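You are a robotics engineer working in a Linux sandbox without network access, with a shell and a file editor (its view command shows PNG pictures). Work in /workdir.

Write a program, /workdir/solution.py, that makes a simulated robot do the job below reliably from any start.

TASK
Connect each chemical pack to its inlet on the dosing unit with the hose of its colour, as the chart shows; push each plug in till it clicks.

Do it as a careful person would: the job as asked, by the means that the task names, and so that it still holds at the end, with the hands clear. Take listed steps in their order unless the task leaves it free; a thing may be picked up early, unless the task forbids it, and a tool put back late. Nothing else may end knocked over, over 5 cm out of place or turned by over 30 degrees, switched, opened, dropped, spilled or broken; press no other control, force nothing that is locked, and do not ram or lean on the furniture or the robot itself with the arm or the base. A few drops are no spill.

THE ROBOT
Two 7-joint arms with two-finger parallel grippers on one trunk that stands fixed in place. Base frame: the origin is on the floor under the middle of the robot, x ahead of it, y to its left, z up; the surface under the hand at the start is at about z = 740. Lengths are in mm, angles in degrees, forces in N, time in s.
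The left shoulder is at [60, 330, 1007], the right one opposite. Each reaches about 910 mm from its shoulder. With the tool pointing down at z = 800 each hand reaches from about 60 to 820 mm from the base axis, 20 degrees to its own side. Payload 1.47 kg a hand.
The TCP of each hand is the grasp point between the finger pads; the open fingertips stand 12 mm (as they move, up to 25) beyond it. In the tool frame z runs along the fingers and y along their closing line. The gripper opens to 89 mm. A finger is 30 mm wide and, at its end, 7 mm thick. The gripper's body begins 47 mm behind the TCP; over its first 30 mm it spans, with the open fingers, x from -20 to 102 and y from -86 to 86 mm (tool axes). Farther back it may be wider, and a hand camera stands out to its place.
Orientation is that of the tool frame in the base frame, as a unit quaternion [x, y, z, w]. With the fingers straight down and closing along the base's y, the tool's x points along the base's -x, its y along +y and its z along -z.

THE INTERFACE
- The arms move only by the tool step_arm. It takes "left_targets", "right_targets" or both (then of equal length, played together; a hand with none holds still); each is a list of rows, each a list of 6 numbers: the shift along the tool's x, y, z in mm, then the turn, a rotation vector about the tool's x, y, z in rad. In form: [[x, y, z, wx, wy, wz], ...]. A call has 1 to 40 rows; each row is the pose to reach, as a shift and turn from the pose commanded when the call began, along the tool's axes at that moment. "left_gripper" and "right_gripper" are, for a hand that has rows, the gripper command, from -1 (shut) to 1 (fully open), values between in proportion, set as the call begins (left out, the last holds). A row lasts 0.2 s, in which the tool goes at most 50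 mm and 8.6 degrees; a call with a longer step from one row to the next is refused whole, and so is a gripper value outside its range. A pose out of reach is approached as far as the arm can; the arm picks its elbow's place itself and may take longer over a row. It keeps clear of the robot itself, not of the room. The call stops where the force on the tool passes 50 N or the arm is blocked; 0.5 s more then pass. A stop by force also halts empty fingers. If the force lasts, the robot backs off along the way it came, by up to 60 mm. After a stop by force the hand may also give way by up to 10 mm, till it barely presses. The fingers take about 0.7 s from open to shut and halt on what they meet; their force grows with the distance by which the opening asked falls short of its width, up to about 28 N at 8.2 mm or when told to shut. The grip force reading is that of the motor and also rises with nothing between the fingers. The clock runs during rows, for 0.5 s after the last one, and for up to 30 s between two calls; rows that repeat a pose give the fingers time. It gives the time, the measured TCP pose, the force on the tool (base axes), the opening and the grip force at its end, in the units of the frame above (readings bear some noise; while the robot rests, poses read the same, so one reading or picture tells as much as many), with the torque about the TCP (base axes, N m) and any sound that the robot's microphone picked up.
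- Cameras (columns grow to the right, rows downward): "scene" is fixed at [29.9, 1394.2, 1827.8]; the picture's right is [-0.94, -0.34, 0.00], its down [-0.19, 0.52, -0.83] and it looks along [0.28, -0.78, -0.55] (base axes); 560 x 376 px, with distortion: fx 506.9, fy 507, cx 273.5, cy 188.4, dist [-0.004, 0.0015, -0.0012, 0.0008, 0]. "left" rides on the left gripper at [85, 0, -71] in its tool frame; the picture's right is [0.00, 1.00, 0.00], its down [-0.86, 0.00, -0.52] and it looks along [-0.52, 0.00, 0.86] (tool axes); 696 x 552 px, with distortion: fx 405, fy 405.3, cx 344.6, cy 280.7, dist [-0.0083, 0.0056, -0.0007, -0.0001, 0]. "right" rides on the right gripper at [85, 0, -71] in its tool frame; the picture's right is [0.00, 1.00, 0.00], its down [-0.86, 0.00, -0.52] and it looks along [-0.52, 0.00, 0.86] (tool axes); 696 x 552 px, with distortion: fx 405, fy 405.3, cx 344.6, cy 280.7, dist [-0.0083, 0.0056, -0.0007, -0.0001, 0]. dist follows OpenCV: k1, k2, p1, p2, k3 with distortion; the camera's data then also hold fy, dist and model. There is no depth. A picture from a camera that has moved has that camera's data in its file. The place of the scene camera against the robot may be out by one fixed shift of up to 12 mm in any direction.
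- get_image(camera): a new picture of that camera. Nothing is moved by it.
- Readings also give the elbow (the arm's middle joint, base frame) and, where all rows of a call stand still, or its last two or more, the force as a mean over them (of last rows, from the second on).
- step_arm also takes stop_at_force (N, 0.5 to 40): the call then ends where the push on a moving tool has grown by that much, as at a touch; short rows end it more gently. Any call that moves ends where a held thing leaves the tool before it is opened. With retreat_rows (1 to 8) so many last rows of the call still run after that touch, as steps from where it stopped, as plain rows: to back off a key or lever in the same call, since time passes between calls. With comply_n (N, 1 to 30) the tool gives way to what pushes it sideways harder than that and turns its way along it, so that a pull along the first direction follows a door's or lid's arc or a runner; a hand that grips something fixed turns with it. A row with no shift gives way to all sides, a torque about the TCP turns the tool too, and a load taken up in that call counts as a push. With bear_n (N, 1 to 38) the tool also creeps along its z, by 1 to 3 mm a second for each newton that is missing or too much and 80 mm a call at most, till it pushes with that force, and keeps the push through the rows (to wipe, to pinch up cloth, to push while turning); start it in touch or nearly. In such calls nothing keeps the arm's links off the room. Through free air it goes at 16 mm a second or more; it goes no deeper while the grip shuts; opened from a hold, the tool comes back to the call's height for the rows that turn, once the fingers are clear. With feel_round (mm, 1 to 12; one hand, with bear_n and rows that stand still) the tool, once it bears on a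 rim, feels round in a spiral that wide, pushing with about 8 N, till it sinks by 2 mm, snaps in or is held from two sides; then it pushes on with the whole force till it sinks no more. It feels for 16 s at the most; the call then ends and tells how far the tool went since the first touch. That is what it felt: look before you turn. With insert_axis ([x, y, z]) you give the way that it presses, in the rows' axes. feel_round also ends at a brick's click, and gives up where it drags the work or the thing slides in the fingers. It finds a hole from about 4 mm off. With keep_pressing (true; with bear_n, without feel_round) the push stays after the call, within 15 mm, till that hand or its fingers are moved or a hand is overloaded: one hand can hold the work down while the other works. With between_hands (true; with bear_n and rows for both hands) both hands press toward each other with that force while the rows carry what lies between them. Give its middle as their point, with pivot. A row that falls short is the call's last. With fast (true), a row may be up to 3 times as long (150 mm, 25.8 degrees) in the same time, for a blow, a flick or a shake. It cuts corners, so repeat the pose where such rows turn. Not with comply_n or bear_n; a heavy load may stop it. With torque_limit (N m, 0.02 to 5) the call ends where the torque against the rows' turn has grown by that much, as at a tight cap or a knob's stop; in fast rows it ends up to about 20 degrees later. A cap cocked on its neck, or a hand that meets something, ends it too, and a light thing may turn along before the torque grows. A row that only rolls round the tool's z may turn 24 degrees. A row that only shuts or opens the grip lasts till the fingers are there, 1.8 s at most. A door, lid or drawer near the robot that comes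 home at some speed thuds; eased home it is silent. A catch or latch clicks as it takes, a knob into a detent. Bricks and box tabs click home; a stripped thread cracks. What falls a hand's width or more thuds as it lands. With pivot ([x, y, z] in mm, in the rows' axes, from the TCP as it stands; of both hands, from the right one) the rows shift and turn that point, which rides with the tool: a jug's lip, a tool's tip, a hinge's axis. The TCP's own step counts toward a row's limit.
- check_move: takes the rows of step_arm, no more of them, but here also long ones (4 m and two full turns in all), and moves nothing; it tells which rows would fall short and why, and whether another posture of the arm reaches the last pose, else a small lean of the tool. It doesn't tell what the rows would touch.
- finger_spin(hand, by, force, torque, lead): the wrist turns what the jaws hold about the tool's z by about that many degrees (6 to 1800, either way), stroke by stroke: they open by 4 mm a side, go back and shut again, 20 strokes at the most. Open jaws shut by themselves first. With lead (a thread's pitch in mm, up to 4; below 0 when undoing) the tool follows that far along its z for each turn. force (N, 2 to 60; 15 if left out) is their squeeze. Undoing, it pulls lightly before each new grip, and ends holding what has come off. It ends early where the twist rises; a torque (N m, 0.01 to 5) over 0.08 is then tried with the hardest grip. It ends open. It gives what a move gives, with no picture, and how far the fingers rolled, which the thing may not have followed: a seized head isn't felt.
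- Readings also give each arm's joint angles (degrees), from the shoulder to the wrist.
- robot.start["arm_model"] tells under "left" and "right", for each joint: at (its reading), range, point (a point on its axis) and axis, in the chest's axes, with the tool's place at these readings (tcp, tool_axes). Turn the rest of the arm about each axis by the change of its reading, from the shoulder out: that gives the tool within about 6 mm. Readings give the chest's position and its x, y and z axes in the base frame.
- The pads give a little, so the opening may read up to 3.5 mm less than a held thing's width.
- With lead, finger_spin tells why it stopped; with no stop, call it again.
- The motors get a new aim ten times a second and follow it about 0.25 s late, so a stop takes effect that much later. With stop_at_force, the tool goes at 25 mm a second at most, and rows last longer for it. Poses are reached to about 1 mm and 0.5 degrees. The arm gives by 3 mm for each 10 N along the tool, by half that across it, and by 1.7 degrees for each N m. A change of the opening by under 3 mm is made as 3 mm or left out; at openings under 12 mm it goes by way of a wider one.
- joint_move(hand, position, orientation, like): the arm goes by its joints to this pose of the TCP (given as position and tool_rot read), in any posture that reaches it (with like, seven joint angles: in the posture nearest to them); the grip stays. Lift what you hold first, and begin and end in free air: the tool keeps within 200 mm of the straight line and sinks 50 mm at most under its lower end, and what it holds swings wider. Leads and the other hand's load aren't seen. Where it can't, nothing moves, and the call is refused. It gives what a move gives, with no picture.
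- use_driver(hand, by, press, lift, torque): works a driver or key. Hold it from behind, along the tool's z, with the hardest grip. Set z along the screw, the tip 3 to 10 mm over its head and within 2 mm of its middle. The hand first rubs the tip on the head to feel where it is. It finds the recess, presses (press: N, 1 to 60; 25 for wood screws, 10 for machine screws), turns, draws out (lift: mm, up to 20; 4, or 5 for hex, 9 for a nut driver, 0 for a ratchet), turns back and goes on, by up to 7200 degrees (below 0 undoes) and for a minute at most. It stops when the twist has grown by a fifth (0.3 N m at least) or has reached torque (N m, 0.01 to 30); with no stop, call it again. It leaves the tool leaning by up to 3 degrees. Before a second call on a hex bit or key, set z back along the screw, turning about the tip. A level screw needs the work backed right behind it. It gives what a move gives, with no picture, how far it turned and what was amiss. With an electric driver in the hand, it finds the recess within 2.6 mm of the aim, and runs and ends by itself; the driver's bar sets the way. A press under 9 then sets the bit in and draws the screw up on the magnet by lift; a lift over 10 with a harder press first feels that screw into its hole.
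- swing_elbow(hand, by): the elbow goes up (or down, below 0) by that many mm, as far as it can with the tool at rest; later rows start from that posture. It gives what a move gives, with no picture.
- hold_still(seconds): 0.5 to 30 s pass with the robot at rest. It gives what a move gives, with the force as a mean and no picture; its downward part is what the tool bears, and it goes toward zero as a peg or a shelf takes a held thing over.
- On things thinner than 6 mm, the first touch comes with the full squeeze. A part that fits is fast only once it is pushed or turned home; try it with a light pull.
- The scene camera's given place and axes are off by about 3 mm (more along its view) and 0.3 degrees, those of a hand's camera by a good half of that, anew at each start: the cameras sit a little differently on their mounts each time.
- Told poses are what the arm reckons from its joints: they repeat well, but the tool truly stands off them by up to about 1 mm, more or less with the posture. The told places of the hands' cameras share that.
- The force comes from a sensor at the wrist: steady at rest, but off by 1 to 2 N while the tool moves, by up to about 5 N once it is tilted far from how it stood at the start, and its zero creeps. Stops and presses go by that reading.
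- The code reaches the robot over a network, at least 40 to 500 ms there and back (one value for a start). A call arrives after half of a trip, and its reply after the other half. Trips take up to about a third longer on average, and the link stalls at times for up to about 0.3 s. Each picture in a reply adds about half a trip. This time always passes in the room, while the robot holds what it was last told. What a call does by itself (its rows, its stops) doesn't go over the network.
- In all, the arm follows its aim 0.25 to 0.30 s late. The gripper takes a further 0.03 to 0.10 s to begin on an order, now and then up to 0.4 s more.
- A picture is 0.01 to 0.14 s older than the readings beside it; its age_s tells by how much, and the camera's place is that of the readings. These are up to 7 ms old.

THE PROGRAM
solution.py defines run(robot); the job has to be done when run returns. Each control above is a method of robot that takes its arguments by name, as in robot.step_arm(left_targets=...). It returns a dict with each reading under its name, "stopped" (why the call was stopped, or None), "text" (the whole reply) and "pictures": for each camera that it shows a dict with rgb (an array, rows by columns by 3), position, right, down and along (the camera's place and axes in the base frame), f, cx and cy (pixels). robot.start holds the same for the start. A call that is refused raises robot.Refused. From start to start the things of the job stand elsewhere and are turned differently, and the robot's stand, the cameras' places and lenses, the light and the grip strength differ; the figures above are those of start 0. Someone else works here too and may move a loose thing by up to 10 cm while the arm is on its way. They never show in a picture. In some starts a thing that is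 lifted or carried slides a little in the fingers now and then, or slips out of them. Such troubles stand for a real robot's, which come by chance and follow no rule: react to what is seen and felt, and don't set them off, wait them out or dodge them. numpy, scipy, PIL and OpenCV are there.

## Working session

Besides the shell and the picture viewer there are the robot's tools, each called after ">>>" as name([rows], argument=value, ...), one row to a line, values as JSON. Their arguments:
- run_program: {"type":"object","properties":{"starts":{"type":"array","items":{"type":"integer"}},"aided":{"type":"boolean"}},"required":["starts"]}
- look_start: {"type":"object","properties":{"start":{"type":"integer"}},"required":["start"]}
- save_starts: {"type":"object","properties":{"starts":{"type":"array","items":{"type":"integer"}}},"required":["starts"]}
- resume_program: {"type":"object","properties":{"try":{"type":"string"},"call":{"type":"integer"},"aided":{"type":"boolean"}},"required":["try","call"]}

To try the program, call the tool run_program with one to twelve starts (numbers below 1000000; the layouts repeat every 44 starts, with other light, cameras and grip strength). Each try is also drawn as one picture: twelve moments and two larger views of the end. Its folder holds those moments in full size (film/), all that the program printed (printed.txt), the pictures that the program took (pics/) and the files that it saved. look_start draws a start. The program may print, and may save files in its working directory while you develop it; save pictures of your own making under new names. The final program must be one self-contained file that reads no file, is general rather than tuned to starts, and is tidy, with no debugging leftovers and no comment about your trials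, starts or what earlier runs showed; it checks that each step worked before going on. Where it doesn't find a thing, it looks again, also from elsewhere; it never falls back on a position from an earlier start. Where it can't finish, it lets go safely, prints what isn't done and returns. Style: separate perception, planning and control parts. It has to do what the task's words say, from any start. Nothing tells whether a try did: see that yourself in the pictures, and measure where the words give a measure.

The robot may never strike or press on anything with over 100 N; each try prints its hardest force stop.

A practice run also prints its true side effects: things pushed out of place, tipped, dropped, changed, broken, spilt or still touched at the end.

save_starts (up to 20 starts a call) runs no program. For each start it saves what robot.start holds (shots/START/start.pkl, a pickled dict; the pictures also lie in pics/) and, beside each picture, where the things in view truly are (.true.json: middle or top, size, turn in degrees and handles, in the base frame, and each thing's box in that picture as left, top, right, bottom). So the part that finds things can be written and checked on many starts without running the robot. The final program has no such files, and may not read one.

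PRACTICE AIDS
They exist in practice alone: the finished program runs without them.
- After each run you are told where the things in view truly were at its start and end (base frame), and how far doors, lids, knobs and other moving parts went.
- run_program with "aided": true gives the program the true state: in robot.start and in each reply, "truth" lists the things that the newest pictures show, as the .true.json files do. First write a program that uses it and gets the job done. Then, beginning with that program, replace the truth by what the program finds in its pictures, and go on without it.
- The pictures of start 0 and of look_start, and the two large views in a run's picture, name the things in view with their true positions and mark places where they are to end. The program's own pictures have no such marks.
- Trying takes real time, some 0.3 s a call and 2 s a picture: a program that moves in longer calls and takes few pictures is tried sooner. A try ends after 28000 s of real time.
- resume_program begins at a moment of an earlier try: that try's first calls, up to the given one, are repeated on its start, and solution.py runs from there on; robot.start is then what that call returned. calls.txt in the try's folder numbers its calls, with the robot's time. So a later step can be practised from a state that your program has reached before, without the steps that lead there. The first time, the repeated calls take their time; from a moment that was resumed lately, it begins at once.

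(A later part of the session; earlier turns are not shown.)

```bash
cd /workdir && cat src/b_perception.py
```

```text
# ======================================================================================
# Perception
# ======================================================================================

class Shot:
    """A picture with its camera; error is where that camera truly sits, in its told axes."""

    def __init__(self, picture, error=None):
        axes = np.column_stack([picture[key] for key in ("right", "down", "along")]).astype(float)
        self.rgb = picture["rgb"]
        told = Pose(np.asarray(picture["position"], float), axes)
        self.camera = told @ error if error else told
        self.focal = np.array([picture["f"], picture.get("fy", picture["f"])], float)
        self.middle = np.array([picture["cx"], picture["cy"]], float)
        self.dist = np.asarray(picture.get("dist", np.zeros(5)), float)

    def _distorted(self, xy):
        k1, k2, p1, p2, k3 = self.dist
        x, y = xy[..., 0], xy[..., 1]
        r2 = x * x + y * y
        radial = 1 + r2 * (k1 + r2 * (k2 + r2 * k3))
        return np.stack([x * radial + 2 * p1 * x * y + p2 * (r2 + 2 * x * x),
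                         y * radial + 2 * p2 * x * y + p1 * (r2 + 2 * y * y)], -1)

    def project(self, points):
        local = self.camera.local(points)
        xy = np.clip(local[..., :2] / np.maximum(local[..., 2:], 1e-3), -1.3, 1.3)
        return self._distorted(xy) * self.focal + self.middle

    def ray(self, pixel):
        seen = (np.asarray(pixel, float) - self.middle) / self.focal
        xy = seen
        for _ in range(3):
            xy = xy + seen - self._distorted(xy)
        return unit(self.camera.R @ np.r_[xy, 1.0])

    def pixel_size(self, point):
        return float(self.camera.local(point)[2] / self.focal[0])

    def sample(self, image, points):
        return sample(image, self.project(points))

    @cached_property
    def balanced(self):
        rgb = cv2.GaussianBlur(self.rgb.astype(np.float32), (0, 0), 0.7)
        some = rgb[::4, ::4].reshape(-1, 3)
        top = some.max(1)
        plain = some[(top > 50) & (top < 245) & (some.min(1) > 0.6 * top)]
        if len(plain) > 100:
            rgb /= np.median(plain / plain.mean(1, keepdims=True), axis=0)
        return rgb

    @cached_property
    def whiteness(self):
        """The logarithm of the weakest channel: low on what is dark or coloured."""
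        return np.log(self.balanced.min(2) + 12.0)

    @cached_property
    def colours(self):
        """For each colour, how fully each pixel shows it: 1 on it and 0 off it."""
        r, g, b = np.moveaxis(self.balanced, 2, 0)
        tint = ((r - (g + b) / 2) + 0.866j * (g - b)) / (self.balanced.max(2) + 10.0)
        fields = {}
        for name, (hue, saturation) in COLOURS.items():
            t = tint * np.exp(-1j * np.radians(hue)) / saturation
            off_hue = np.maximum(np.abs(t.imag) - 0.15 * t.real, 0.0)
            fields[name] = np.clip(t.real - 1.6 * off_hue, 0.0, 1.0).astype(np.float32)
        return fields


def sample(image, pixels):
    """Values of an image at any pixel places; NaN outside it."""
    where = [pixels[..., 1], pixels[..., 0]]
    return ndimage.map_coordinates(image, where, order=1, cval=np.nan, output=np.float32)


def find_edges(image, pixels, normals, reach):
    """Along each normal, the offset in pixels at which the image falls most, and by how much."""
    steps = np.arange(-np.ceil(reach) - 2.0, np.ceil(reach) + 2.1, 0.5)
    profiles = sample(image, pixels[:, None] + steps[:, None] * normals[:, None])
    fall = np.nan_to_num(-ndimage.gaussian_filter1d(profiles, 1.8, axis=1, order=1, mode="nearest"))
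    best = np.argmax((fall * np.exp(-0.25 * (steps / reach) ** 2))[:, 2:-2], axis=1) + 2
    before, peak, after = (fall[np.arange(len(best)), best + k] for k in (-1, 0, 1))
    between = np.clip(0.5 * (after - before) / np.maximum(2 * peak - before - after, 1e-6), -1, 1)
    return steps[best] + 0.5 * between, 6.0 * peak


def crossing(rays):
    """The point nearest to rays given as (origin, direction), and how far the worst one misses it."""
    origins, directions = (np.array(part) for part in zip(*rays))
    across = np.eye(3) - directions[:, :, None] * directions[:, None, :]
    point = np.linalg.lstsq(across.sum(0), np.einsum("nij,nj->i", across, origins), rcond=None)[0]
    return point, float(np.linalg.norm(np.einsum("nij,nj->ni", across, point - origins), axis=1).max())


def grid(xs, ys, zs):
    """Points for all combinations of the values, without the axes that have only one."""
    return np.stack(np.meshgrid(xs, ys, zs, indexing="ij"), -1).squeeze().astype(float)


# --------------------------------------------------------------------------- the cameras

# Straight parts of the outline of a fully open finger in the tool frame: their two ends,
# and a direction that leads off the finger.
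FINGER_OUTLINE = [((14.3, 47.8, 12.0), (14.3, 50.6, 12.0), (1, 0, 1)),
                  ((11.0, 44.4, 11.0), (-10.0, 44.4, 11.0), (0, -1, 0)),
                  ((-14.3, 44.4, 7.0), (-14.3, 44.4, -8.0), (0, -1, 0)),
                  ((15.0, 52.15, 9.0), (15.0, 52.15, 2.5), (0, 1, 0))]


def mount_pose(error):
    """A camera's error as a pose in its own axes, from three shifts and a roll."""
    return Pose(np.asarray(error[:3], float), turn(UP, error[3]))


def camera_error(shots, tool):
    """How a hand's camera sits off its told place, from the outline of the open fingers; or None.

    The shots look at different backgrounds; tool is the hand's pose in the first one.
    """
    shot = shots[0]
    darkness = -np.max([s.balanced.mean(2) for s in shots], axis=0)
    points, normals = [], []
    for (start, end, off), side in itertools.product(FINGER_OUTLINE, ([1, 1, 1], [1, -1, 1])):
        line = tool.apply(np.linspace(start, end, 10) * side)
        a, b, outside = shot.project([line[0], line[-1], line[0] + tool.R @ np.multiply(off, side)])
        normal = unit([b[1] - a[1], a[0] - b[0]])
        points.append(line)
        normals.append(np.tile(normal * np.sign(normal @ (outside - a)), (len(line), 1)))
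    points, normals = shot.camera.local(np.vstack(points)), np.vstack(normals)

    def pixels(error):
        return shot.project(shot.camera.apply(mount_pose(error).local(points)))

    error = np.zeros(4)
    for reach in (18.0, 6.0, 2.5):
        offsets, strength = find_edges(darkness, pixels(error), normals, reach)
        found = pixels(error) + offsets[:, None] * normals
        misses = lambda e: ((pixels(e) - found) * normals).sum(1) * (strength > 15.0)
        error = least_squares(lambda e: np.r_[misses(e), e * [0.2, 0.2, 0.1, 3.0]], error, loss="soft_l1", f_scale=0.5).x
    fits = (strength > 15.0) & (np.abs(misses(error)) < 1.0)
    return mount_pose(error) if fits.mean() > 0.7 else None


# --------------------------------------------------------------------------- the station

def pack_disc_rays(shot):
    """Rays to the packs' sockets in a picture, by colour: each is a coloured ellipse with a dark middle."""
    rays = {}
    for colour, strength in shot.colours.items():
        outlines, _ = cv2.findContours((strength > 0.5).astype(np.uint8), cv2.RETR_EXTERNAL, cv2.CHAIN_APPROX_NONE)
        best = 0.08
        for outline in (o for o in outlines if len(o) > 30):
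            middle, sizes, angle = cv2.fitEllipse(outline)
            if not 8 < min(sizes) < 200 or max(sizes) > 3.5 * min(sizes):
                continue
            to_round = turn(UP, angle)[:2, :2] / (np.array(sizes) / 2)
            misfit = np.std(np.linalg.norm((outline[:, 0] - middle) @ to_round, axis=1))
            bright = shot.balanced.max(2)
            ring = middle + 0.65 * unit([[1, 0], [0, 1], [-1, 0], [0, -1]]) @ np.linalg.inv(to_round)
            if misfit < best and sample(bright, np.array([middle]))[0] < 0.7 * sample(bright, ring).min():
                best, rays[colour] = misfit, (shot.camera.p, shot.ray(middle))
    return rays


def locate_packs(shots):
    """The sockets of those packs that are seen from two places or more."""
    sightings = [pack_disc_rays(shot) for shot in shots]
    packs = {}
    for colour in COLOURS:
        rays = [seen[colour] for seen in sightings if colour in seen]
        for some in (c for n in range(len(rays), 1, -1) for c in itertools.combinations(rays, n)):
            point, miss = crossing(some)
            spread = min(a[1] @ b[1] for a, b in itertools.combinations(some, 2))
            if miss < 3.0 and spread < 0.99 and 25.0 < point[2] - TABLE < STATION_HEIGHT:
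                packs[colour] = point
                break
    return packs


def station_frame(sockets):
    """A frame on the table under the middle of the station's front, its x leading into the sockets."""
    sockets = np.array(list(sockets))
    middle = sockets.mean(0)
    along = np.linalg.svd(sockets[:, :2] - middle[:2])[2][0]
    inward = np.array([along[1], -along[0]])
    return Pose(np.r_[middle[:2], TABLE], axis_frame(heading(inward * np.sign(inward @ middle[:2]))))


RING = np.array([[0.0, np.cos(a), np.sin(a)] for a in np.linspace(0, 2 * np.pi, 48, endpoint=False)])


def socket_contrast(shot, face, places, radius):
    """How much each place of an upright face looks like a light-rimmed hole in a darker disc."""
    def rise(inner, outer):
        low, high = (shot.sample(shot.whiteness, face.apply(places[..., None, :] + r * RING[::2])) for r in (inner, outer))
        return np.clip(np.nan_to_num(high - low), -0.1, 0.35).mean(-1)

    return rise(radius - 1.6, radius + 1.6) + 0.5 * rise(HOLE_R - 1.5, HOLE_R + 0.4)


def find_socket(shot, face, radius, search):
    """Where a socket with a disc of this radius lies on an upright face, near that frame's origin; or None."""
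    span = np.arange(-search, search + 0.1, 0.8)
    places = grid([0.0], span, span).reshape(-1, 3)
    fit = np.r_[places[np.argmax(socket_contrast(shot, face, places, radius))][1:], radius, HOLE_R]
    spokes = np.vstack([RING, RING[::2]])
    on_disc = np.arange(len(spokes)) < len(RING)

    def pixels(fit, extra=0.0):
        radii = np.where(on_disc, fit[2], fit[3]) + extra
        return shot.project(face.apply(np.r_[0.0, fit[:2]] + radii[:, None] * spokes))

    size = shot.pixel_size(face.p)
    for reach in (1.5, 0.8):
        normals = unit(pixels(fit, 1.0) - pixels(fit))
        offsets, strength = find_edges(-shot.whiteness, pixels(fit), normals, reach / size)
        found, clear = pixels(fit) + offsets[:, None] * normals, strength > np.where(on_disc, 0.12, 0.06)
        misses = lambda f: size * ((pixels(f) - found) * normals).sum(1)
        fit = least_squares(lambda f: np.r_[misses(f) * clear, f[2:] - [radius, HOLE_R]], fit, loss="cauchy", f_scale=0.2).x
    good = clear & (np.abs(misses(fit)) < 0.2 + 0.5 * size)
    if good[on_disc].mean() + 0.5 * good[~on_disc].mean() < 0.62 or abs(fit[2] - radius) > 1.2:
        return None
    return face.apply(np.r_[0.0, fit[:2]])


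def locate_inlets(shots, station, packs):
    """The inlets between the packs, at the height of the packs' sockets; right to left."""
    places = station.local(list(packs.values()))
    ys = np.arange(places[places[:, 1] < 0, 1].max() + PACK_HALF_WIDTH,
                   places[places[:, 1] > 0, 1].min() - PACK_HALF_WIDTH, 1.0)
    tried = grid([0.0], ys, places[:, 2].mean() + np.arange(-8.0, 8.1, 1.0))
    contrast = np.max([socket_contrast(shot, station, tried, INLET_DISC_R) for shot in shots], axis=0)
    inlets = []
    for _ in COLOURS:
        best = np.unravel_index(np.argmax(contrast), contrast.shape)
        contrast[np.abs(ys - ys[best[0]]) < 2.5 * INLET_DISC_R] = -1.0
        found = locate_socket(shots, Pose(station.apply(tried[best]), station.R), INLET_DISC_R)
        if found is not None:
            inlets.append(found)
    return sorted(inlets, key=lambda point: station.local(point)[1])


def locate_socket(shots, guess, radius):
    """A socket's middle from all pictures that show its disc; on the guessed face if only one does."""
    seen = [(shot.camera.p, find_socket(shot, guess, radius, 6.0)) for shot in shots]
    seen = [(eye, point) for eye, point in seen if point is not None]
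    if not seen:
        return None
    rays = [(eye, unit(point - eye)) for eye, point in seen]
    if min(a[1] @ b[1] for a in rays for b in rays) > 0.98:
        return np.mean([point for _, point in seen], axis=0)
    return crossing(rays)[0]


def upright_view(shot, image, face, ys, zs):
    """An upright face as one would read it: rows run down and columns to the right."""
    return shot.sample(image, face.apply(grid([0.0], ys[::-1], zs[::-1]))).T


def glyph(patch):
    """The one dark sign that lies wholly inside a patch, scaled to a standard height; or None."""
    if patch.size == 0 or np.isnan(patch).any():
        return None
    paper, ink = np.percentile(patch, [80, 3])
    dark = np.clip((paper - patch) / max(paper - ink, 1e-3), 0, 1).astype(np.float32)
    _, _, boxes, _ = cv2.connectedComponentsWithStats((dark > 0.5).astype(np.uint8))
    inside = [(area, x, y, w, h) for x, y, w, h, area in boxes[1:]
              if x > 0 and y > 0 and x + w < patch.shape[1] and y + h < patch.shape[0] and h > 0.3 * patch.shape[0]]
    if not inside or paper - ink < 0.25:
        return None
    _, x, y, w, h = max(inside)
    side = max(w, h)
    square = np.zeros((h, side), np.float32)
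    square[:, (side - w) // 2:(side - w) // 2 + w] = dark[y:y + h, x:x + w]
    sign = cv2.GaussianBlur(cv2.resize(square, (32, 32), interpolation=cv2.INTER_AREA), (0, 0), 1.2).ravel()
    return unit(sign - sign.mean())


def inlet_number(shots, inlet):
    """The look of the number over an inlet."""
    for shot in sorted(shots, key=lambda s: abs(inlet.local(s.camera.p)[1])):
        ys, zs = np.arange(-16.0, 16.0, 0.25), np.arange(INLET_DISC_R + 0.5, INLET_DISC_R + 32.0, 0.25)
        sign = glyph(upright_view(shot, shot.whiteness, inlet, ys, zs))
        if sign is not None:
            return sign
    return None


def chart_numbers(shot, station):
    """For each colour, the look of the number that follows its bar on the chart."""
    face = station @ Pose(np.array([CHART_BEHIND, 0.0, 0.0]), np.eye(3))
    ys, zs = np.arange(-200.0, 200.0, 0.4), np.arange(STATION_HEIGHT, 460.0, 0.4)
    paper = upright_view(shot, shot.whiteness, face, ys, zs)
    signs = {}
    for colour, strength in shot.colours.items():
        mask = (upright_view(shot, strength, face, ys, zs) > 0.5).astype(np.uint8)
        _, _, boxes, _ = cv2.connectedComponentsWithStats(mask)
        for x, y, w, h, area in boxes[1:]:
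            if area > 0.85 * w * h and 4 * h < w < 10 * h and h > 10:
                sign = glyph(paper[max(y - h, 0):y + 2 * h, x + w + h // 2:x + w + 5 * h])
                if sign is not None:
                    signs[colour] = sign
    return signs


def read_chart(chart, numbers):
    """Which inlet each colour goes to, as an index into numbers; None unless the match is clear."""
    if len(chart) < len(COLOURS) or len(numbers) < len(COLOURS) or any(n is None for n in numbers):
        return None
    likeness = np.array(list(chart.values())) @ np.array(numbers).T
    rows, columns = linear_sum_assignment(-likeness)
    if likeness[rows, columns].min() < 0.6 or (likeness.argmax(1) == columns).sum() < len(COLOURS) - 1:
        return None
    return dict(zip(chart, columns))


# --------------------------------------------------------------------------- the plugs

OCTAGON = RING[3::6] / np.cos(np.pi / 8)
BARREL = np.vstack([OCTAGON * r + [x, 0.0, 0.0] for x, r in (
    (BARREL_HALF, BARREL_R), (TAPER - BARREL_HALF, BARREL_R), (-BARREL_HALF, TAPER_R))])

# How far a plug may be from a guess: along, across and up in mm; roll, pitch and yaw in degrees.
ROUGHLY_FLAT = (6.0, 6.0, 0.3, 1.0, 1.0, 10.0)
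ON_THE_TABLE = (6.0, 6.0, 3.0, 6.0, 5.0, 10.0)


@dataclass
class Plug:
    """The pose has its origin in the middle of the barrel and its x towards the tip."""
    colour: str
    pose: Pose
    quality: float


def plug_outline(shot, pose):
    """Points of a plug where its colour ends in a picture, and the outward normals there."""
    pixels, size = shot.project(pose.apply(BARREL)), shot.pixel_size(pose.p)
    hull = cv2.convexHull(pixels.astype(np.float32), returnPoints=False).ravel()
    points, normals = [], []
    for i, j in zip(hull, np.roll(hull, -1)):
        side = pixels[j] - pixels[i]
        count = int(round(np.linalg.norm(side) * size / 1.5))
        if count:
            normal = unit([side[1], -side[0]])
            points.extend(BARREL[i] + np.outer((np.arange(count) + 0.5) / count, BARREL[j] - BARREL[i]))
            normals.extend([normal * np.sign(normal @ (pixels[i] - pixels.mean(0)))] * count)
    eye = unit(pose.local(shot.camera.p))
    if eye[0] < -0.3:
        foot = np.array([-BARREL_HALF, 0.0, 0.0])
        arc = foot + COLLAR_R * RING[::2][RING[::2] @ unit(eye * [0, 1, 1]) > 0.45]
        points.extend(arc)
        normals.extend(unit(shot.project(pose.apply(foot)) - shot.project(pose.apply(arc))))
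    return np.array(points).reshape(-1, 3), np.array(normals).reshape(-1, 2)


def fit_plug(shots, colour, guess, spread, reaches=(4.0, 2.5, 1.5, 1.0)):
    """Fit the barrel's outline to pictures; the quality is the share of it that is borne out.

    The seventh unknown is by how many pixels the colour fades out short of the true edge.
    """
    shots = [shot for shot in shots if shot.pixel_size(guess.p) > 0.1]
    change, quality = np.zeros(7), 0.0

    def posed(change):
        return guess @ Pose(change[:3], axis_frame(change[5], change[4], change[3]))

    for reach in reaches if shots else ():
        pose, edges = posed(change), []
        for shot in shots:
            points, normals = plug_outline(shot, pose)
            if len(points):
                pixels, size = shot.project(pose.apply(points)), shot.pixel_size(pose.p)
                offsets, strength = find_edges(shot.colours[colour], pixels, normals, max(reach / size, 1.5))
                edges.append((shot, points, normals, pixels + offsets[:, None] * normals, strength > 0.2, size))
        if not edges:
            break
        clear = np.concatenate([edge[4] for edge in edges])

        def misses(change):
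            pose = posed(change)
            return np.concatenate([(((shot.project(pose.apply(points)) - found) * normals).sum(1) - change[6]) * size
                                   for shot, points, normals, found, _, size in edges])

        def costs(change):
            m = misses(change) * clear / (0.3 * reach)
            return np.r_[0.6 * reach * np.sign(m) * np.sqrt(np.log1p(m * m)), change[:6] / spread, change[6] - 0.4]

        change = least_squares(costs, change, max_nfev=12).x
        slack = 0.5 + 0.6 * max(edge[5] for edge in edges)
        quality = float(np.mean(clear & (np.abs(misses(change)) < slack)))
    return Plug(colour, posed(change), quality)


def lying_plug(shots, plug):
    """A plug on the table from two near views: flat on it, unless they clearly show that it rests on something."""
    free = fit_plug(shots, plug.colour, plug.pose, ON_THE_TABLE)
    along = free.pose.R[:, 0]
    if abs(pitch_of(along)) > 4.0 or free.pose.p[2] > TABLE + BARREL_R + 2.0:
        return free
    flat = Pose(np.r_[free.pose.p[:2], TABLE + BARREL_R], axis_frame(heading(along)))
    return fit_plug(shots, plug.colour, flat, ROUGHLY_FLAT, reaches=(1.5, 1.0))


# Seen from behind, the colour along the top of a plug ends at the barrel's front, begins at the
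# collar's foot and ends at the hose.
RIDGE = np.array([[BARREL_HALF, 0.0, BARREL_R - 0.4], [-BARREL_HALF, 0.0, COLLAR_R], [-BARREL_HALF - COLLAR, 0.0, HOSE_R - 1.0]])
RIDGE_STEPS = np.array([-1.0, 1.0, -1.0])


def ridge_steps(shot, colour, pose, points, across):
    """How sharply the colour changes at ridge points of a plug, in the way that it should there."""
    def strength(offset):
        return np.mean([shot.sample(shot.colours[colour], pose.apply(points + offset * across + [0.0, y, 0.0]))
                        for y in (-1.5, -0.5, 0.5, 1.5)], axis=0)

    return RIDGE_STEPS * np.nan_to_num(sum(strength(d) - strength(-d) for d in (0.25, 0.7))) / 2


def upward_in(shot, pose):
    """The direction, in a plug's frame, that runs towards its front in a picture taken from behind it."""
    upward = np.cross([0.0, 1.0, 0.0], unit(pose.local(shot.camera.p) * [1, 0, 1]))
    return upward * np.sign(upward[2])


def held_plug(shot, colour, guess):
    """The pose of a plug between the pads, where it can only have slid and pitched; or None."""
    upward = upward_in(shot, guess)
    shifts, pitches = np.arange(-10.0, 10.1, 0.2), np.arange(-20.0, 20.1, 0.5)
    points = np.array([RIDGE @ axis_frame(0.0, pitch).T for pitch in pitches]) + shifts[:, None, None, None] * upward
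    steps = ridge_steps(shot, colour, guess, points, upward)
    scores = steps.sum(-1) + steps.min(-1) - 0.002 * shifts[:, None] ** 2 - 0.0005 * pitches ** 2
    i, j = np.unravel_index(np.argmax(scores), scores.shape)
    if steps[i, j].min() < 0.05 or steps[i, j].sum() < 0.6:
        return None
    return guess.slid(shifts[i] * upward).turned(0.0, pitches[j])


def plug_standoff(shot, colour, seat):
    """How far the plug in a socket stands out of its seat, going by its white collar; None if no plug shows."""
    outs = np.arange(-6.0, 12.1, 0.25)
    steps = ridge_steps(shot, colour, seat, RIDGE - outs[:, None, None] * [1, 0, 0], upward_in(shot, seat))[:, 1:]
    best = np.argmax(steps.sum(-1) + steps.min(-1))
    return float(outs[best]) if steps[best].min() > 0.05 and steps[best].sum() > 0.25 else None


# Places round a plug, in its own frame, that show its colour (weight above 0) or do not.
PLUG_PATTERN = np.array(
    [(x, y, 1 / 28) for x in np.linspace(-10, 12, 7) for y in (-7.0, -2.5, 2.5, 7.0)]
    + [(x, y, -1 / 24) for x in np.linspace(-12, 12, 6) for y in (-13.0, 13.0)]
    + [(x, y, -1 / 12) for x in (-19.5, 19.5) for y in (-7.0, 0.0, 7.0)]
    + [(x, y, -np.sign(x) / 40) for x in (-31.0, -27.0, 27.0, 31.0) for y in (-1.5, 1.5)])


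def find_plugs(shot, frame, xs, ys, colours=COLOURS):
    """The plugs that lie within a stretch of a frame on the table; xs and ys are 1 mm apart."""
    pixels = shot.project(frame.apply(grid(xs, ys, [BARREL_R])))
    maps = {name: np.nan_to_num(sample(strength, pixels)) for name, strength in shot.colours.items()}
    covered = np.max(list(maps.values()), axis=0) > 0.5
    disc = cv2.getStructuringElement(cv2.MORPH_ELLIPSE, (17, 17)).astype(np.float32)
    yaws = np.arange(0.0, 360.0, 7.5)
    patterns = np.array([PLUG_PATTERN[:, :2] @ turn(UP, yaw)[:2, :2].T for yaw in yaws])
    nudges = grid(np.arange(-8.0, 8.1, 2.0), np.arange(-8.0, 8.1, 2.0), [0.0]).reshape(-1, 3)[:, :2]
    plugs = []
    for colour in colours:
        own = np.clip(2.0 * maps[colour] - 0.5, 0.0, 1.0)
        maybe = np.where(covered, np.maximum(own, 0.5), own).astype(np.float32)
        thick, surely = (cv2.filter2D(m, -1, disc / disc.sum()) for m in (maybe, own))
        thick = cv2.GaussianBlur(thick, (0, 0), 2.0)
        for peak in np.argwhere((thick == ndimage.maximum_filter(thick, 21)) & (thick > 0.62) & (surely > 0.45)):
            cells = peak + nudges[:, None, None] + patterns
            scores = np.nan_to_num(sample(maybe, cells[..., ::-1]), nan=0.3) @ PLUG_PATTERN[:, 2]
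            n, k = np.unravel_index(np.argmax(scores), scores.shape)
            if scores[n, k] > 0.45:
                place = np.r_[peak + nudges[n] + [xs[0], ys[0]], BARREL_R]
                plugs.append(fit_plug([shot], colour, frame @ Pose(place, axis_frame(yaws[k])), ROUGHLY_FLAT))
    return [plug for plug in plugs if plug.quality > 0.45]


def distinct(plugs):
    """One plug for each that was seen more than once, the best seen first."""
    kept = []
    for plug in sorted(plugs, key=lambda p: -p.quality):
        if all(k.colour != plug.colour or np.linalg.norm(k.pose.p - plug.pose.p) > 25.0 for k in kept):
            kept.append(plug)
    return kept


def shows(shots, points, colours=COLOURS):
    """Whether each point has one of the colours in every picture that takes it in."""
    pixels = [shot.project(points) for shot in shots]
    present = np.zeros(np.shape(points)[:-1], bool)
    for colour in colours:
        values = np.array([sample(shot.colours[colour], uv) for shot, uv in zip(shots, pixels)])
        present |= (values > 0.45).any(0) & ~(values <= 0.45).any(0)
    return present


def hose_stretches(shot, frame, xs, ys, colour):
    """Poses along the straight, single stretches of a hose on the table, with x along the hose."""
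    strength = np.nan_to_num(shot.sample(shot.colours[colour], frame.apply(grid(xs, ys, [HOSE_R]))))
    smooth = cv2.GaussianBlur(strength, (0, 0), 2.5)
    gx, gy = np.gradient(smooth)
    xx, xy, yy = (cv2.GaussianBlur(a * b, (0, 0), 7.0) for a, b in ((gx, gx), (gx, gy), (gy, gy)))
    straight = np.hypot(xx - yy, 2 * xy) > 0.85 * (xx + yy)
    thin = cv2.blur(strength, (19, 19)) < 0.52
    stretches = []
    for i, j in np.argwhere((smooth > 0.5) & (smooth >= ndimage.maximum_filter(smooth, 3) - 0.03) & straight & thin):
        place = frame.apply([xs[i], ys[j], HOSE_R])
        if all(np.linalg.norm(place - other.p) > 10.0 for other in stretches):
            across = 0.5 * np.degrees(np.arctan2(2 * xy[i, j], xx[i, j] - yy[i, j]))
            stretches.append(Pose(place, frame.R @ axis_frame(across + 90.0)))
    return stretches


def table_span(frame, middle, half_depth=400.0, half_width=400.0):
    """A stretch of the table round a point, as the frame and the xs and ys in it."""
    x, y, _ = frame.local(middle)
    xs = np.arange(max(x - half_depth, -TABLE_DEPTH - 60.0), min(x + half_depth, 0.0))
    return frame, xs, np.arange(y - half_width, y + half_width)


def hoses_on_top(shots, frame, left, right):
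    """The colours that hide a hose anywhere between its left and right plug."""
    xs, ys = np.arange(-TABLE_DEPTH, 0.0), np.arange(frame.local(right.pose.p)[1], frame.local(left.pose.p)[1])
    if len(ys) < 100:
        return set()
    own = shows(shots, frame.apply(grid(xs, ys, [2 * HOSE_R])), [left.colour])
    bare = own.sum(0) >= 4
    if not bare.any():
        return set()
    course = np.interp(ys, ys[bare], (xs @ own)[bare] / own.sum(0)[bare])
    gaps = frame.apply(np.c_[course, ys, np.full(len(ys), 2 * HOSE_R)])[~bare]
    return {other for other in COLOURS if other != left.colour and shows(shots, gaps, [other]).sum() >= 3}


@dataclass
class Scene:
    """The loose plugs, and the pictures of the table in which they were found."""
    plugs: list
    shots: list

    def covered(self, points, colour):
        """Whether each point has the colour in the picture that was taken from nearest to it."""
        values = np.array([shot.sample(shot.colours[colour], points) for shot in self.shots])
        distances = np.array([np.linalg.norm(points - shot.camera.p, axis=-1) for shot in self.shots])
        nearest = np.where(np.isnan(values), np.inf, distances).argmin(0)
        return np.take_along_axis(values, nearest[None], 0)[0] > 0.45
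```

```bash
cd /workdir && cat src/c_planning.py
```

```text
# ======================================================================================
# Planning
# ======================================================================================

PLUGGING_TILT = 26.0        # keeps the gripper's body off the station while the barrel is pushed home
FINGER_SETBACK = 2.0        # of the fingers' front corners behind the barrel's front
HOVER = 60.0                # from where a grasp is approached
CARRY_HEIGHT = 88.0         # over the table, of a plug that comes up to its socket
HANDS_APART = 380.0         # how far apart two plugs have to lie to be taken by both hands


@dataclass(eq=False)
class Socket:
    """The pose has its origin in the mouth and its x leading in."""
    colour: str
    kind: str
    pose: Pose
    state: str = "empty"        # then "entered" and "clicked"
    misses: int = 0             # how often its plug could not be picked up where it now lies
    presses: int = 0            # how often its plug was taken anew to be pushed home

    @property
    def radius(self):
        return PACK_DISC_R if self.kind == "pack" else INLET_DISC_R

    @property
    def seat(self):
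        """The pose of a plug that is home."""
        return self.pose.slid([-BARREL_HALF, 0.0, 0.0])


@dataclass
class Station:
    frame: Pose
    sockets: list

    def y(self, thing):
        """How far to the left of the station's middle a socket or a plug is."""
        return float(self.frame.local(thing.pose.p)[1])

    def back(self, point):
        """How far in front of the station a point is."""
        return float(-self.frame.local(point)[0])

    def free_sockets(self, colour):
        """Left to right."""
        return sorted((s for s in self.sockets if s.colour == colour and s.state == "empty"), key=self.y, reverse=True)

    def mate(self, socket):
        return next(s for s in self.sockets if s.colour == socket.colour and s is not socket)

    def hand_for(self, socket):
        """The left end of a hose is plugged by the left hand, and the right end by the right."""
        return "left" if self.y(socket) > self.y(self.mate(socket)) else "right"

    def pose(self, back, side, height, tilt, yaw=0.0):
        """A tool pose so far in front of the station, to its left and over the table."""
        return self.frame @ Pose(np.array([-back, side, height], float), tool_axes(yaw, tilt))

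    def in_loop(self, colour, point):
        """How far a point lies, seen from above, inside the loop that a connected hose makes; below 0 outside."""
        a, b = (self.y(s) for s in self.sockets if s.colour == colour)
        radius = abs(a - b) / 2
        legs = 2 * BARREL_HALF + COLLAR + (HOSE_LENGTH - np.pi * radius) / 2
        x, y, _ = self.frame.local(point)
        return float(radius - np.hypot(max(-x - legs, 0.0), y - (a + b) / 2))

    def on_hose(self, colour, points):
        """Points at the height that a hose has there: it lies on the table, or sags down to it from its sockets."""
        hanging = 0.0 if self.free_sockets(colour) else np.interp(-self.frame.local(points)[..., 0], [70.0, 230.0], [46.0, 0.0])
        return points + (TABLE + HOSE_R + hanging - points[..., 2])[..., None] * UP

    def boxes(self):
        """What the gripper has to keep off, as lower and upper corners in the station's frame."""
        ys = [self.y(s) for s in self.sockets]
        boxes = [([0, min(ys) - PACK_HALF_WIDTH, 0], [STATION_DEPTH, max(ys) + PACK_HALF_WIDTH, STATION_HEIGHT]),
                 ([CHART_BEHIND - 20, min(ys), 0], [STATION_DEPTH, max(ys), 600])]
        for socket, y in zip(self.sockets, ys):
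            if socket.kind == "pack":
                boxes.append(([-RAIL_OUT, y - PACK_HALF_WIDTH, 0], [0, y + PACK_HALF_WIDTH, RAIL_HEIGHT]))
            else:
                boxes.append(([-PUMP_OUT, y - PUMP_R, PUMP_HEIGHT - PUMP_R], [0, y + PUMP_R, PUMP_HEIGHT + PUMP_R]))
            if socket.state != "empty":
                z = self.frame.local(socket.pose.p)[2]
                boxes.append(([-2 * BARREL_HALF - COLLAR - 6, y - BARREL_R, z - BARREL_R], [0, y + BARREL_R, z + BARREL_R]))
        return np.array(boxes, float)

    def clearance(self, tool, opening):
        return box_distance(self.frame.local(tool.apply(gripper_points(opening))), self.boxes())

    def backed_off(self, tool, opening, margin):
        """The tool pose, drawn away from the station till it is clear by the margin."""
        while (lack := margin - self.clearance(tool, opening)) > 0:
            tool = tool.shifted(-self.frame.R[:, 0] * max(lack, 2.0))
        return tool


def box_distance(points, boxes):
    """The least distance of points from boxes; below 0 inside."""
    beyond = np.maximum(boxes[:, None, 0] - points, points - boxes[:, None, 1])
    return float((np.linalg.norm(np.maximum(beyond, 0), axis=-1) + np.minimum(beyond.max(-1), 0)).min())


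@lru_cache
def gripper_points(opening):
    """Points along the outer edges of the gripper, its camera and the wrist, in the tool frame."""
    pad, knuckle = opening / 2 + PAD_THICK, 51.0 + 0.46 * opening
    edges = [[(x * PAD_HALF, pad, FINGER_END), (x * PAD_HALF, pad + 6, 17), (x * PAD_HALF, pad + 7, -5),
              (x * PAD_HALF, knuckle - 5, -30), (x * PAD_HALF, knuckle, -42), (x * 20, knuckle - 3, -55),
              (x * 30, 53, -80), (x * 30, 53, -150), (x * 32, 32, -180), (x * 32, 32, -300)] for x in (1, -1)]
    edges += [[(-20, 0, -47), (-20, 50, -47)], [(-56, 0, -78), (-56, 28, -78), (-56, 28, -120), (-45, 0, -180), (-45, 0, -300)],
              [(30, 25, -47), (96, 14, -62), (108, 14, -87), (45, 0, -180), (45, 0, -300)], [(0, 45, -180), (0, 45, -300)]]
    points = np.vstack([np.linspace(a, b, 2 + int(np.linalg.norm(np.subtract(a, b)) / 10))
                        for edge in edges for a, b in zip(edge, edge[1:])])
    return np.vstack([points, points * [1, -1, 1]])


def lowest_point(tool, opening):
    return float(tool.apply(gripper_points(opening))[:, 2].min() - TABLE)


# --------------------------------------------------------------------------- reach and routes

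def wrist_yaw(hand, yaw):
    """The yaw as the wrist of this hand winds it: from -60 to 300 towards the hand's own side."""
    side = HANDS[hand]
    return side * ((side * yaw + 60.0) % 360.0 - 60.0)


def strain(hand, *tools):
    """How awkward it is for an arm to go through tool poses: 0 where it is easy, infinite out of its range."""
    side = HANDS[hand]
    yaws = np.array([side * wrist_yaw(hand, tool_angles(tool.R)[0]) for tool in tools])
    across = np.array([-side * tool.p[1] for tool in tools])
    if yaws.min() < -35.0 or yaws.max() > 250.0 or across.max() > 260.0:
        return np.inf
    return float(np.sum(np.maximum(-yaws, 0) / 5 + np.maximum(yaws - 150, 0) / 20 + np.maximum(across, 0) / 100))


def routes(starts, goals, station, openings):
    """For each hand, waypoints that wind the wrist the way it can go and keep off the station.

    The hands arrive together, and they turn early, so that a hose between them bends away from the station.
    """
    angles = {hand: np.array([tool_angles(starts[hand].R), tool_angles(goals[hand].R)]) for hand in goals}
    for hand in goals:
        angles[hand][:, 0] = wrist_yaw(hand, angles[hand][:, 0])
    length = max(max(starts[hand].gap(goal)[0], 5.0 * np.ptp(angles[hand], axis=0).max()) for hand, goal in goals.items())
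    shares = np.linspace(0.0, 1.0, 2 + int(length / 36.0))[1:-1]
    paths = {}
    for hand, goal in goals.items():
        start, opening, (first, last) = starts[hand], openings[hand], angles[hand]
        path = [Pose(start.p + s * (goal.p - start.p), tool_axes(*(first + s * (1.6 - 0.6 * s) * (last - first)))) for s in shares]
        if station is not None:
            margins = np.minimum(station.clearance(start, opening) + 0.2 * shares * length,
                                 station.clearance(goal, opening) + 0.2 * (1 - shares) * length)
            path = [station.backed_off(pose, opening, min(margin, 20.0) - 0.5) for pose, margin in zip(path, margins)]
        paths[hand] = path + [goal]
    return paths


def carry_stops(station, start, goal, slack):
    """The poses by which a plug is carried: up till its hose is clear of the loose ones, then out round the loops."""
    lifted = start.slid([-slack, 0.0, 0.0])
    yaws = [heading(station.frame.R.T @ pose.R[:, 0]) for pose in (start, goal)]
    near, far = (goal, start) if abs(yaws[0]) > abs(yaws[1]) else (start, goal)
    side = station.frame.local(far.towards(near, 0.3).p)[1]
    outside = station.frame @ Pose(np.array([-215.0, side, 190.0]), axis_frame(0.62 * max(yaws, key=abs)))
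    return [Pose(np.r_[lifted.p[:2], TABLE + 130.0], start.R), outside, Pose(np.r_[goal.p[:2], TABLE + CARRY_HEIGHT], goal.R)]


def parking(hand):
    return Pose(np.array([330.0, 420.0 * HANDS[hand], 1100.0]), tool_axes(40.0 * HANDS[hand], 0.0))


# --------------------------------------------------------------------------- grasps

@dataclass
class End:
    """A loose end of a hose: its socket, the hose's loose plugs if they are in sight, and about where its own ought to lie."""
    socket: Socket
    plug: Plug
    mate: Plug
    rest: Pose


@dataclass
class Grasp:
    """A way to take hold: "plug" is fit to push the plug home, "shift" only to move it, "drag" takes its hose.

    thing is what comes between the fingers, with its x towards the tip; the plug's middle lies so far beyond it.
    """
    kind: str
    hand: str
    end: End
    thing: Pose
    tool: Pose
    opening: float
    cost: float
    beyond: float = 0.0

    @property
    def width(self):
        return 2 * (HOSE_R if self.kind == "drag" else BARREL_R)

    @property
    def hover(self):
        return self.tool.shifted(HOVER * UP) if self.kind == "plug" else self.tool.slid([0.0, 0.0, -HOVER])

    def tool_for(self, place):
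        """The tool pose, rolled upright, that lays the plug down at a place."""
        held = level(self.thing).inverse() @ self.tool
        roll = tool_angles(held.R)[2] * np.sign(held.R[0, 0])
        tool = place.slid([-self.beyond, 0.0, 0.0]).turned(0.0, 0.0, roll) @ held
        return tool.shifted(max(0.8 - lowest_point(tool, 24), 0.8) * UP)

    def strain_to(self, place):
        """How awkward it is to take the plug to a place; infinite if the wrist would wind the long way round."""
        tools = self.tool, self.tool_for(place)
        first, last = (wrist_yaw(self.hand, tool_angles(tool.R)[0]) for tool in tools)
        return strain(self.hand, *tools) if abs(last - first) < 180.0 else np.inf


def plugging_tool(plug_pose):
    """The tool pose that holds a barrel deep between the pads and leaves its front free."""
    axes = tool_axes(0.0, PLUGGING_TILT)
    front, rear = axes @ [-PAD_HALF, 0.0, FINGER_END], axes @ [PAD_HALF, 0.0, FINGER_END]
    return level(plug_pose) @ Pose(np.array([BARREL_HALF - FINGER_SETBACK - front[0], 0.0, 1.0 - BARREL_R - rear[2]]), axes)


def pinching_tool(thing, opening, roll, floor):
    """Fingers square across a thing, reaching as far past its axis as stays over the floor; and how far that is."""
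    tool = thing @ Pose(np.zeros(3), tool_axes(0.0, 0.0, roll))
    tool = tool.slid([0.0, 0.0, 7.0 - FINGER_END])
    short = max(floor - lowest_point(tool, opening), 0.0) / -tool.R[2, 2]
    return tool.slid([0.0, 0.0, -short]), 7.0 - short


def finger_clutter(station, scene, tool, opening, colour, width):
    """Whether a hose is where the fingers come down and shut, and whether one runs over what they are to take."""
    xs, ys = np.arange(-PAD_HALF, PAD_HALF + 1, 2.0), np.arange(width / 2 + 1.5, opening / 2 + PAD_THICK + 1.0, 1.5)
    soles = grid(xs, np.r_[ys, -ys], [FINGER_END]).reshape(-1, 3)
    beside, soles = np.abs(soles[:, 1]) > width / 2 + 5.0, tool.apply(soles)
    in_the_way = np.zeros(len(soles), bool)
    for name in COLOURS:
        points = station.on_hose(name, soles)
        in_the_way |= shows(scene.shots, points, [name]) & (soles[:, 2] < points[:, 2] + HOSE_R) & (beside | (name != colour))
    between = tool.apply(grid(xs, np.arange(-width / 2, width / 2, 2.0), [FINGER_END]).reshape(-1, 3))
    between[:, 2] = TABLE + width
    return in_the_way.sum() > 2, shows(scene.shots, between, [name for name in COLOURS if name != colour]).sum() > 4


def is_clear(station, scene, tool, opening, own=None):
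    """Whether the gripper is off the station and off the other loose plugs."""
    points = tool.apply(gripper_points(opening))
    plug_box = np.array([[[-BARREL_HALF - 2, -BARREL_R, -BARREL_R], [TIP[0], BARREL_R, BARREL_R]]])
    return station.clearance(tool, opening) > 2.0 and all(
        box_distance(plug.pose.local(points), plug_box) > 1.5 for plug in scene.plugs if plug is not own)


def plugging_grasps(station, scene, end):
    """The grasp that is fit to push an end's plug home, if there is room for it."""
    hand, opening, tool = station.hand_for(end.socket), 2 * BARREL_R + 6.0, plugging_tool(end.plug.pose)
    sunk = max(0.7 - lowest_point(tool, opening), 0.0)
    tool = tool.shifted(sunk * UP)
    grasp = Grasp("plug", hand, end, end.plug.pose, tool, opening, strain(hand, tool))
    fits = (sunk < 2.0 and is_clear(station, scene, tool, opening, end.plug) and station.clearance(grasp.hover, opening) > 2.0
            and not any(finger_clutter(station, scene, tool, opening, end.plug.colour, grasp.width)))
    return [grasp] if fits else []


def shifting_grasps(station, scene, end):
    """The ways to pinch a plug's barrel, leaning away from what is near it."""
    grasps, opening, thing = [], 2 * BARREL_R + 5.0, level(end.plug.pose)
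    for flip, roll, floor in itertools.product((0.0, 180.0), (0, 10, -10, 18, -18, 25, -25, 31, -31), (0.6, 2 * HOSE_R + 0.8)):
        tool, depth = pinching_tool(thing.turned(flip), opening, roll, floor)
        if depth > -1.0 and is_clear(station, scene, tool, opening, end.plug):
            lying, over = finger_clutter(station, scene, tool, opening, end.plug.colour, 2 * BARREL_R)
            cost = (7.0 - depth) / 3.0 + abs(roll) / 20.0 + flip / 90.0 + 40.0 * lying + 25.0 * over
            grasps += [Grasp("shift", hand, end, thing, tool, opening, cost) for hand in HANDS]
    for grasp in grasps:
        grasp.cost += grasp.strain_to(end.rest)
    return grasps


def dragging_grasps(station, scene, end, stretches):
    """The ways to pinch a hose; the stretches lead towards the end, each with the length from it to the plug's middle."""
    grasps, opening = [], 2 * HOSE_R + 12.0
    for stretch, beyond in sorted(stretches, key=lambda s: s[1]):
        if beyond < 45.0 or station.back(stretch.p) > TABLE_DEPTH + 8.0 or len(grasps) > 40:
            continue
        for flip, roll in itertools.product((0.0, 180.0), (0, 7, -7)):
            tool, _ = pinching_tool(stretch.turned(flip), opening, roll, 0.4)
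            if is_clear(station, scene, tool, opening) and not any(finger_clutter(station, scene, tool, opening, end.socket.colour, 2 * HOSE_R)):
                cost = 12.0 + beyond / 30.0 + abs(roll) / 4.0
                grasps += [Grasp("drag", hand, end, stretch, tool, opening, cost, beyond) for hand in HANDS]
    for grasp in grasps:
        grasp.cost += grasp.strain_to(end.rest)
    return grasps


def leading(stretch, direction):
    """The stretch, turned about if it leads against the direction."""
    return stretch if stretch.R[:, 0] @ direction > 0 else stretch.turned(180.0)


# --------------------------------------------------------------------------- where plugs are laid

def laid_out(station, socket, mate_plug=None):
    """Where a plug lies when its hose runs along the table from its other end."""
    side = HANDS[station.hand_for(socket)]
    y = station.y(mate_plug) + side * 0.93 * PLUGS_APART if mate_plug else station.y(station.mate(socket)) + side * 0.78 * PLUGS_APART
    y = np.clip(y, 90.0 - TABLE_HALF_WIDTH, TABLE_HALF_WIDTH - 90.0)
    return station.frame @ Pose(np.array([-130.0, y, BARREL_R]), axis_frame(side * 85.0))


def loose_ends(station, scene, colour):
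    """The ends of a hose that are not plugged yet, left to right."""
    sockets = station.free_sockets(colour)
    plugs = sorted((p for p in scene.plugs if p.colour == colour), key=station.y, reverse=True)
    if len(plugs) < len(sockets):
        plugs = plugs + [None, None] if not plugs or plugs[0].pose.R[1, 0] > 0 else [None] + plugs
    ends = []
    for socket, plug in zip(sockets, plugs):
        mate = next((p for p in plugs if p is not None and p is not plug), None)
        if plug is None or mate is not None and abs(station.y(plug) - station.y(mate)) < HANDS_APART:
            rest = laid_out(station, socket, mate)
        else:
            hand = station.hand_for(socket)
            yaw = HANDS[hand] * np.clip(HANDS[hand] * wrist_yaw(hand, heading(plug.pose.R[:, 0])), 15.0, 120.0)
            rest = Pose(np.r_[plug.pose.p[:2], TABLE + BARREL_R], axis_frame(yaw))
        ends.append(End(socket, plug, mate, rest))
    return ends


def distance_from(station, scene, colours):
    """A function that tells how far points are, seen from above, from the hoses of these colours."""
    xs, ys = np.arange(-TABLE_DEPTH, 0.0, 2.0), np.arange(-TABLE_HALF_WIDTH, TABLE_HALF_WIDTH, 2.0)
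    table = station.frame.apply(grid(xs, ys, [0.0]))
    taken = np.zeros(table.shape[:2], bool)
    for colour in colours:
        taken |= scene.covered(station.on_hose(colour, table), colour)
    distances = 2.0 * ndimage.distance_transform_edt(~taken) if taken.any() else np.full(taken.shape, 99.0)
    return lambda points: np.nan_to_num(sample(distances, (station.frame.local(points)[..., 1::-1] - [ys[0], xs[0]]) / 2.0))


def free_places(station, scene, end, spoilt, grasp=None):
    """Places where an end's plug can lie to be taken for plugging, the best first.

    They are away from other hoses and from the spoilt spots; the grasp need not cross a hose to
    get there, and the hose's other plug, which slides along, does not end up under one.
    """
    colour, hand, near = end.socket.colour, station.hand_for(end.socket), end.rest
    ys = station.frame.local(near.p)[1] + np.arange(-160.0, 161.0, 8.0)
    places = grid(np.arange(55.0 - TABLE_DEPTH, -70.0, 8.0), ys[np.abs(ys) < TABLE_HALF_WIDTH - 60.0], [BARREL_R])
    places = station.frame.apply(places.reshape(-1, 3))
    if station.mate(end.socket).state != "empty":
        places = places[np.linalg.norm(places - station.mate(end.socket).pose.p, axis=1) < 0.85 * PLUGS_APART]
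    others = [name for name in COLOURS if name != colour]
    above = [name for name in others if not station.free_sockets(name) or name in lying_on(station, scene, end)]
    from_any, from_above = distance_from(station, scene, others), distance_from(station, scene, above)

    def crowding(middles, along):
        room = from_any(middles[:, None] + np.outer([-18.0, 0.0, 18.0], along)).min(1)
        return (np.maximum(34.0 - room, 0.0) / 4.0) ** 2

    costs = np.linalg.norm(places - near.p, axis=1) / 20.0
    for spot in spoilt:
        costs += 10.0 * (np.linalg.norm(places - spot, axis=1) < 32.0)
    if end.plug and end.mate:
        chord = unit(end.plug.pose.p - end.mate.pose.p)
        slides = np.linalg.norm(places - end.mate.pose.p, axis=1) - end.plug.pose.gap(end.mate.pose)[0]
        costs += np.abs(slides) / 40.0 + np.minimum(crowding(end.mate.pose.p + np.outer(slides, chord), chord), 5.0)
    if grasp:
        ways = np.linspace(grasp.thing.p, places - grasp.beyond * near.R[:, 0], 30)
        costs += 3.0 * (from_any(ways).min(0) < 4.0) + 12.0 * (from_above(ways).min(0) < 6.0)
    options = []
    for change in (0.0, -15.0, 15.0, -30.0):
        axes = axis_frame(heading(near.R[:, 0]) + HANDS[hand] * change)
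        options += [(cost, Pose(place, axes)) for cost, place in zip(costs + abs(change) / 8.0 + crowding(places, axes[:, 0]), places)]
    for _, place in sorted(options, key=lambda option: option[0]):
        tool = plugging_tool(place)
        if strain(hand, tool) < 3.0 and station.clearance(tool, 2 * BARREL_R + 6.0) > 16.0:
            yield place


# --------------------------------------------------------------------------- what to do next

def lying_on(station, scene, end):
    """The colours of the hoses that lie on an end's hose."""
    if not (end.plug and end.mate):
        return set()
    return hoses_on_top(scene.shots, station.frame, *sorted((end.plug, end.mate), key=station.y, reverse=True))


def hindrance(station, first, later, on_top):
    """How much it hinders that the hose of the first ends is connected before that of the later ones.

    The first one throws off what lies on it and may brush what lies farther out; its loop
    covers the later one's plugs or is caught by them, and their hose has to get round it.
    """
    backs = [np.mean([station.back((end.plug.pose if end.plug else end.rest).p) for end in ends]) for ends in (first, later)]
    cost = max(backs[1] - backs[0], 0.0) / 20.0 + 100.0 * (later[0].socket.colour in on_top) + 30.0 * (len(later) < len(first))
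    colour, legs = first[0].socket.colour, [station.y(first[0].socket), station.y(station.mate(first[0].socket))]
    for end in (end for end in later if end.plug):
        inside = station.in_loop(colour, end.plug.pose.p)
        cost += 4.0 * (abs(inside) < 25.0) + 3.0 * (inside > 0.0 > station.in_loop(colour, end.socket.seat.p))
        there, mate = station.y(end.socket), station.y(station.mate(end.socket))
        side = np.sign(there - mate)
        detours = [abs(leg - there) + abs(leg - mate) for leg in legs if side * there < side * leg < side * station.y(end.plug)]
        cost += max([0.0] + [detour - 0.85 * PLUGS_APART for detour in detours]) / 60.0
    return cost


def costs_of_going_first(station, scene, hoses):
    """For each hose, by its loose ends, the hindrance of the best order that begins with it."""
    on_top = [lying_on(station, scene, ends[0]) for ends in hoses]
    pairs = [[hindrance(station, first, later, top) for later in hoses] for first, top in zip(hoses, on_top)]
    orders = {order: sum(pairs[i][j] for i, j in itertools.combinations(order, 2)) for order in itertools.permutations(range(len(hoses)))}
    return [min(cost for order, cost in orders.items() if order[0] == i) for i in range(len(hoses))]


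def is_astray(station, end):
    """Whether an end has to be moved whatever else is done."""
    if end.plug is None or end.rest.gap(end.plug.pose)[0] > 30.0:
        return True
    tool = plugging_tool(end.plug.pose)
    return strain(station.hand_for(end.socket), tool) > 10.0 or station.clearance(tool, 2 * BARREL_R + 6.0) < 4.0


class Planner:
    """Chooses the grasps of the next step, and does not repeat moves that did not help."""

    def __init__(self, station):
        self.station = station
        self.moves = []

    def price(self, grasp):
        if grasp.kind == "plug":
            return grasp.cost + 40.0 * max(grasp.end.socket.misses - 1, 0)
        like = [g for g in self.moves if g.kind == grasp.kind and g.end.socket is grasp.end.socket and g.thing.gap(grasp.thing)[0] < 20.0]
        return grasp.cost + 8.0 + sum(6.0 + 4.0 * (g.tool.gap(grasp.tool)[1] < 5.0) for g in like)

    def best(self, grasps):
        return min((grasp for grasp in grasps if grasp and np.isfinite(grasp.cost)), key=self.price, default=None)

    def places(self, scene, end, grasp=None):
        """Where to lay an end's plug: not where it was taken away from before."""
        spoilt = [g.end.plug.pose.p for g in self.moves + [grasp] if g and g.end.plug and g.end.socket is end.socket]
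        return free_places(self.station, scene, end, spoilt, grasp)

    def stretches_to(self, scene, end):
        """The bare stretches of an end's hose, as dragging_grasps takes them."""
        station, colour = self.station, end.socket.colour
        stretches = [s for shot in scene.shots
                     for s in hose_stretches(shot, *table_span(station.frame, shot.camera.p, half_width=300.0), colour)]
        if end.plug:
            return [(leading(s, end.plug.pose.p - s.p), s.gap(end.plug.pose)[0]) for s in stretches]
        mate = station.mate(end.socket)
        known = [mate.seat] if mate.state != "empty" else [p.pose for p in scene.plugs if p.colour == colour]
        side = HANDS[station.hand_for(end.socket)]
        origin = min(known or stretches, key=lambda pose: side * pose.p[1], default=None)
        return [(leading(s, s.p - origin.p), max(PLUGS_APART - s.gap(origin)[0], 60.0)) for s in stretches]

    def moving_grasp(self, scene, end):
        """The best grasp to move an end to a better place: by its plug if that is easy, else by its hose."""
        grasp = self.best(shifting_grasps(self.station, scene, end)) if end.plug else None
        if grasp is None or self.price(grasp) > 20.0:
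            grasp = self.best([grasp] + dragging_grasps(self.station, scene, end, self.stretches_to(scene, end)))
        return grasp

    def grasp_for(self, scene, end):
        """The grasp that plugs an end, or the one that moves it if it lies badly for that; or None."""
        grasp = None if is_astray(self.station, end) else self.best(plugging_grasps(self.station, scene, end))
        return grasp if grasp and self.price(grasp) < 12.0 else self.best([grasp, self.moving_grasp(scene, end)])

    def next_grasps(self, scene):
        """One grasp that moves an end, or else the grasps that connect a hose; none if there are none.

        Ends that are astray come first, as connected hoses would make them harder to get at.
        """
        station, steps = self.station, []
        hoses = [ends for colour in COLOURS if (ends := loose_ends(station, scene, colour))]
        options = [[self.grasp_for(scene, end) for end in ends] for ends in hoses]
        urgent = self.best(grasp for grasps in options for grasp in grasps if grasp and is_astray(station, grasp.end))
        if urgent and self.price(urgent) < 45.0:
            return [urgent]
        for grasps, cost in zip(options, costs_of_going_first(station, scene, hoses)):
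            found = [grasp for grasp in grasps if grasp]
            moves = [grasp for grasp in found if grasp.kind != "plug"]
            cost += sum(map(self.price, found)) / 2 + 70.0 * (len(found) < len(grasps))
            steps += [(cost, [self.best(moves)] if moves else found)] if found else []
        return min(steps, key=lambda step: step[0], default=(0.0, []))[1]
```

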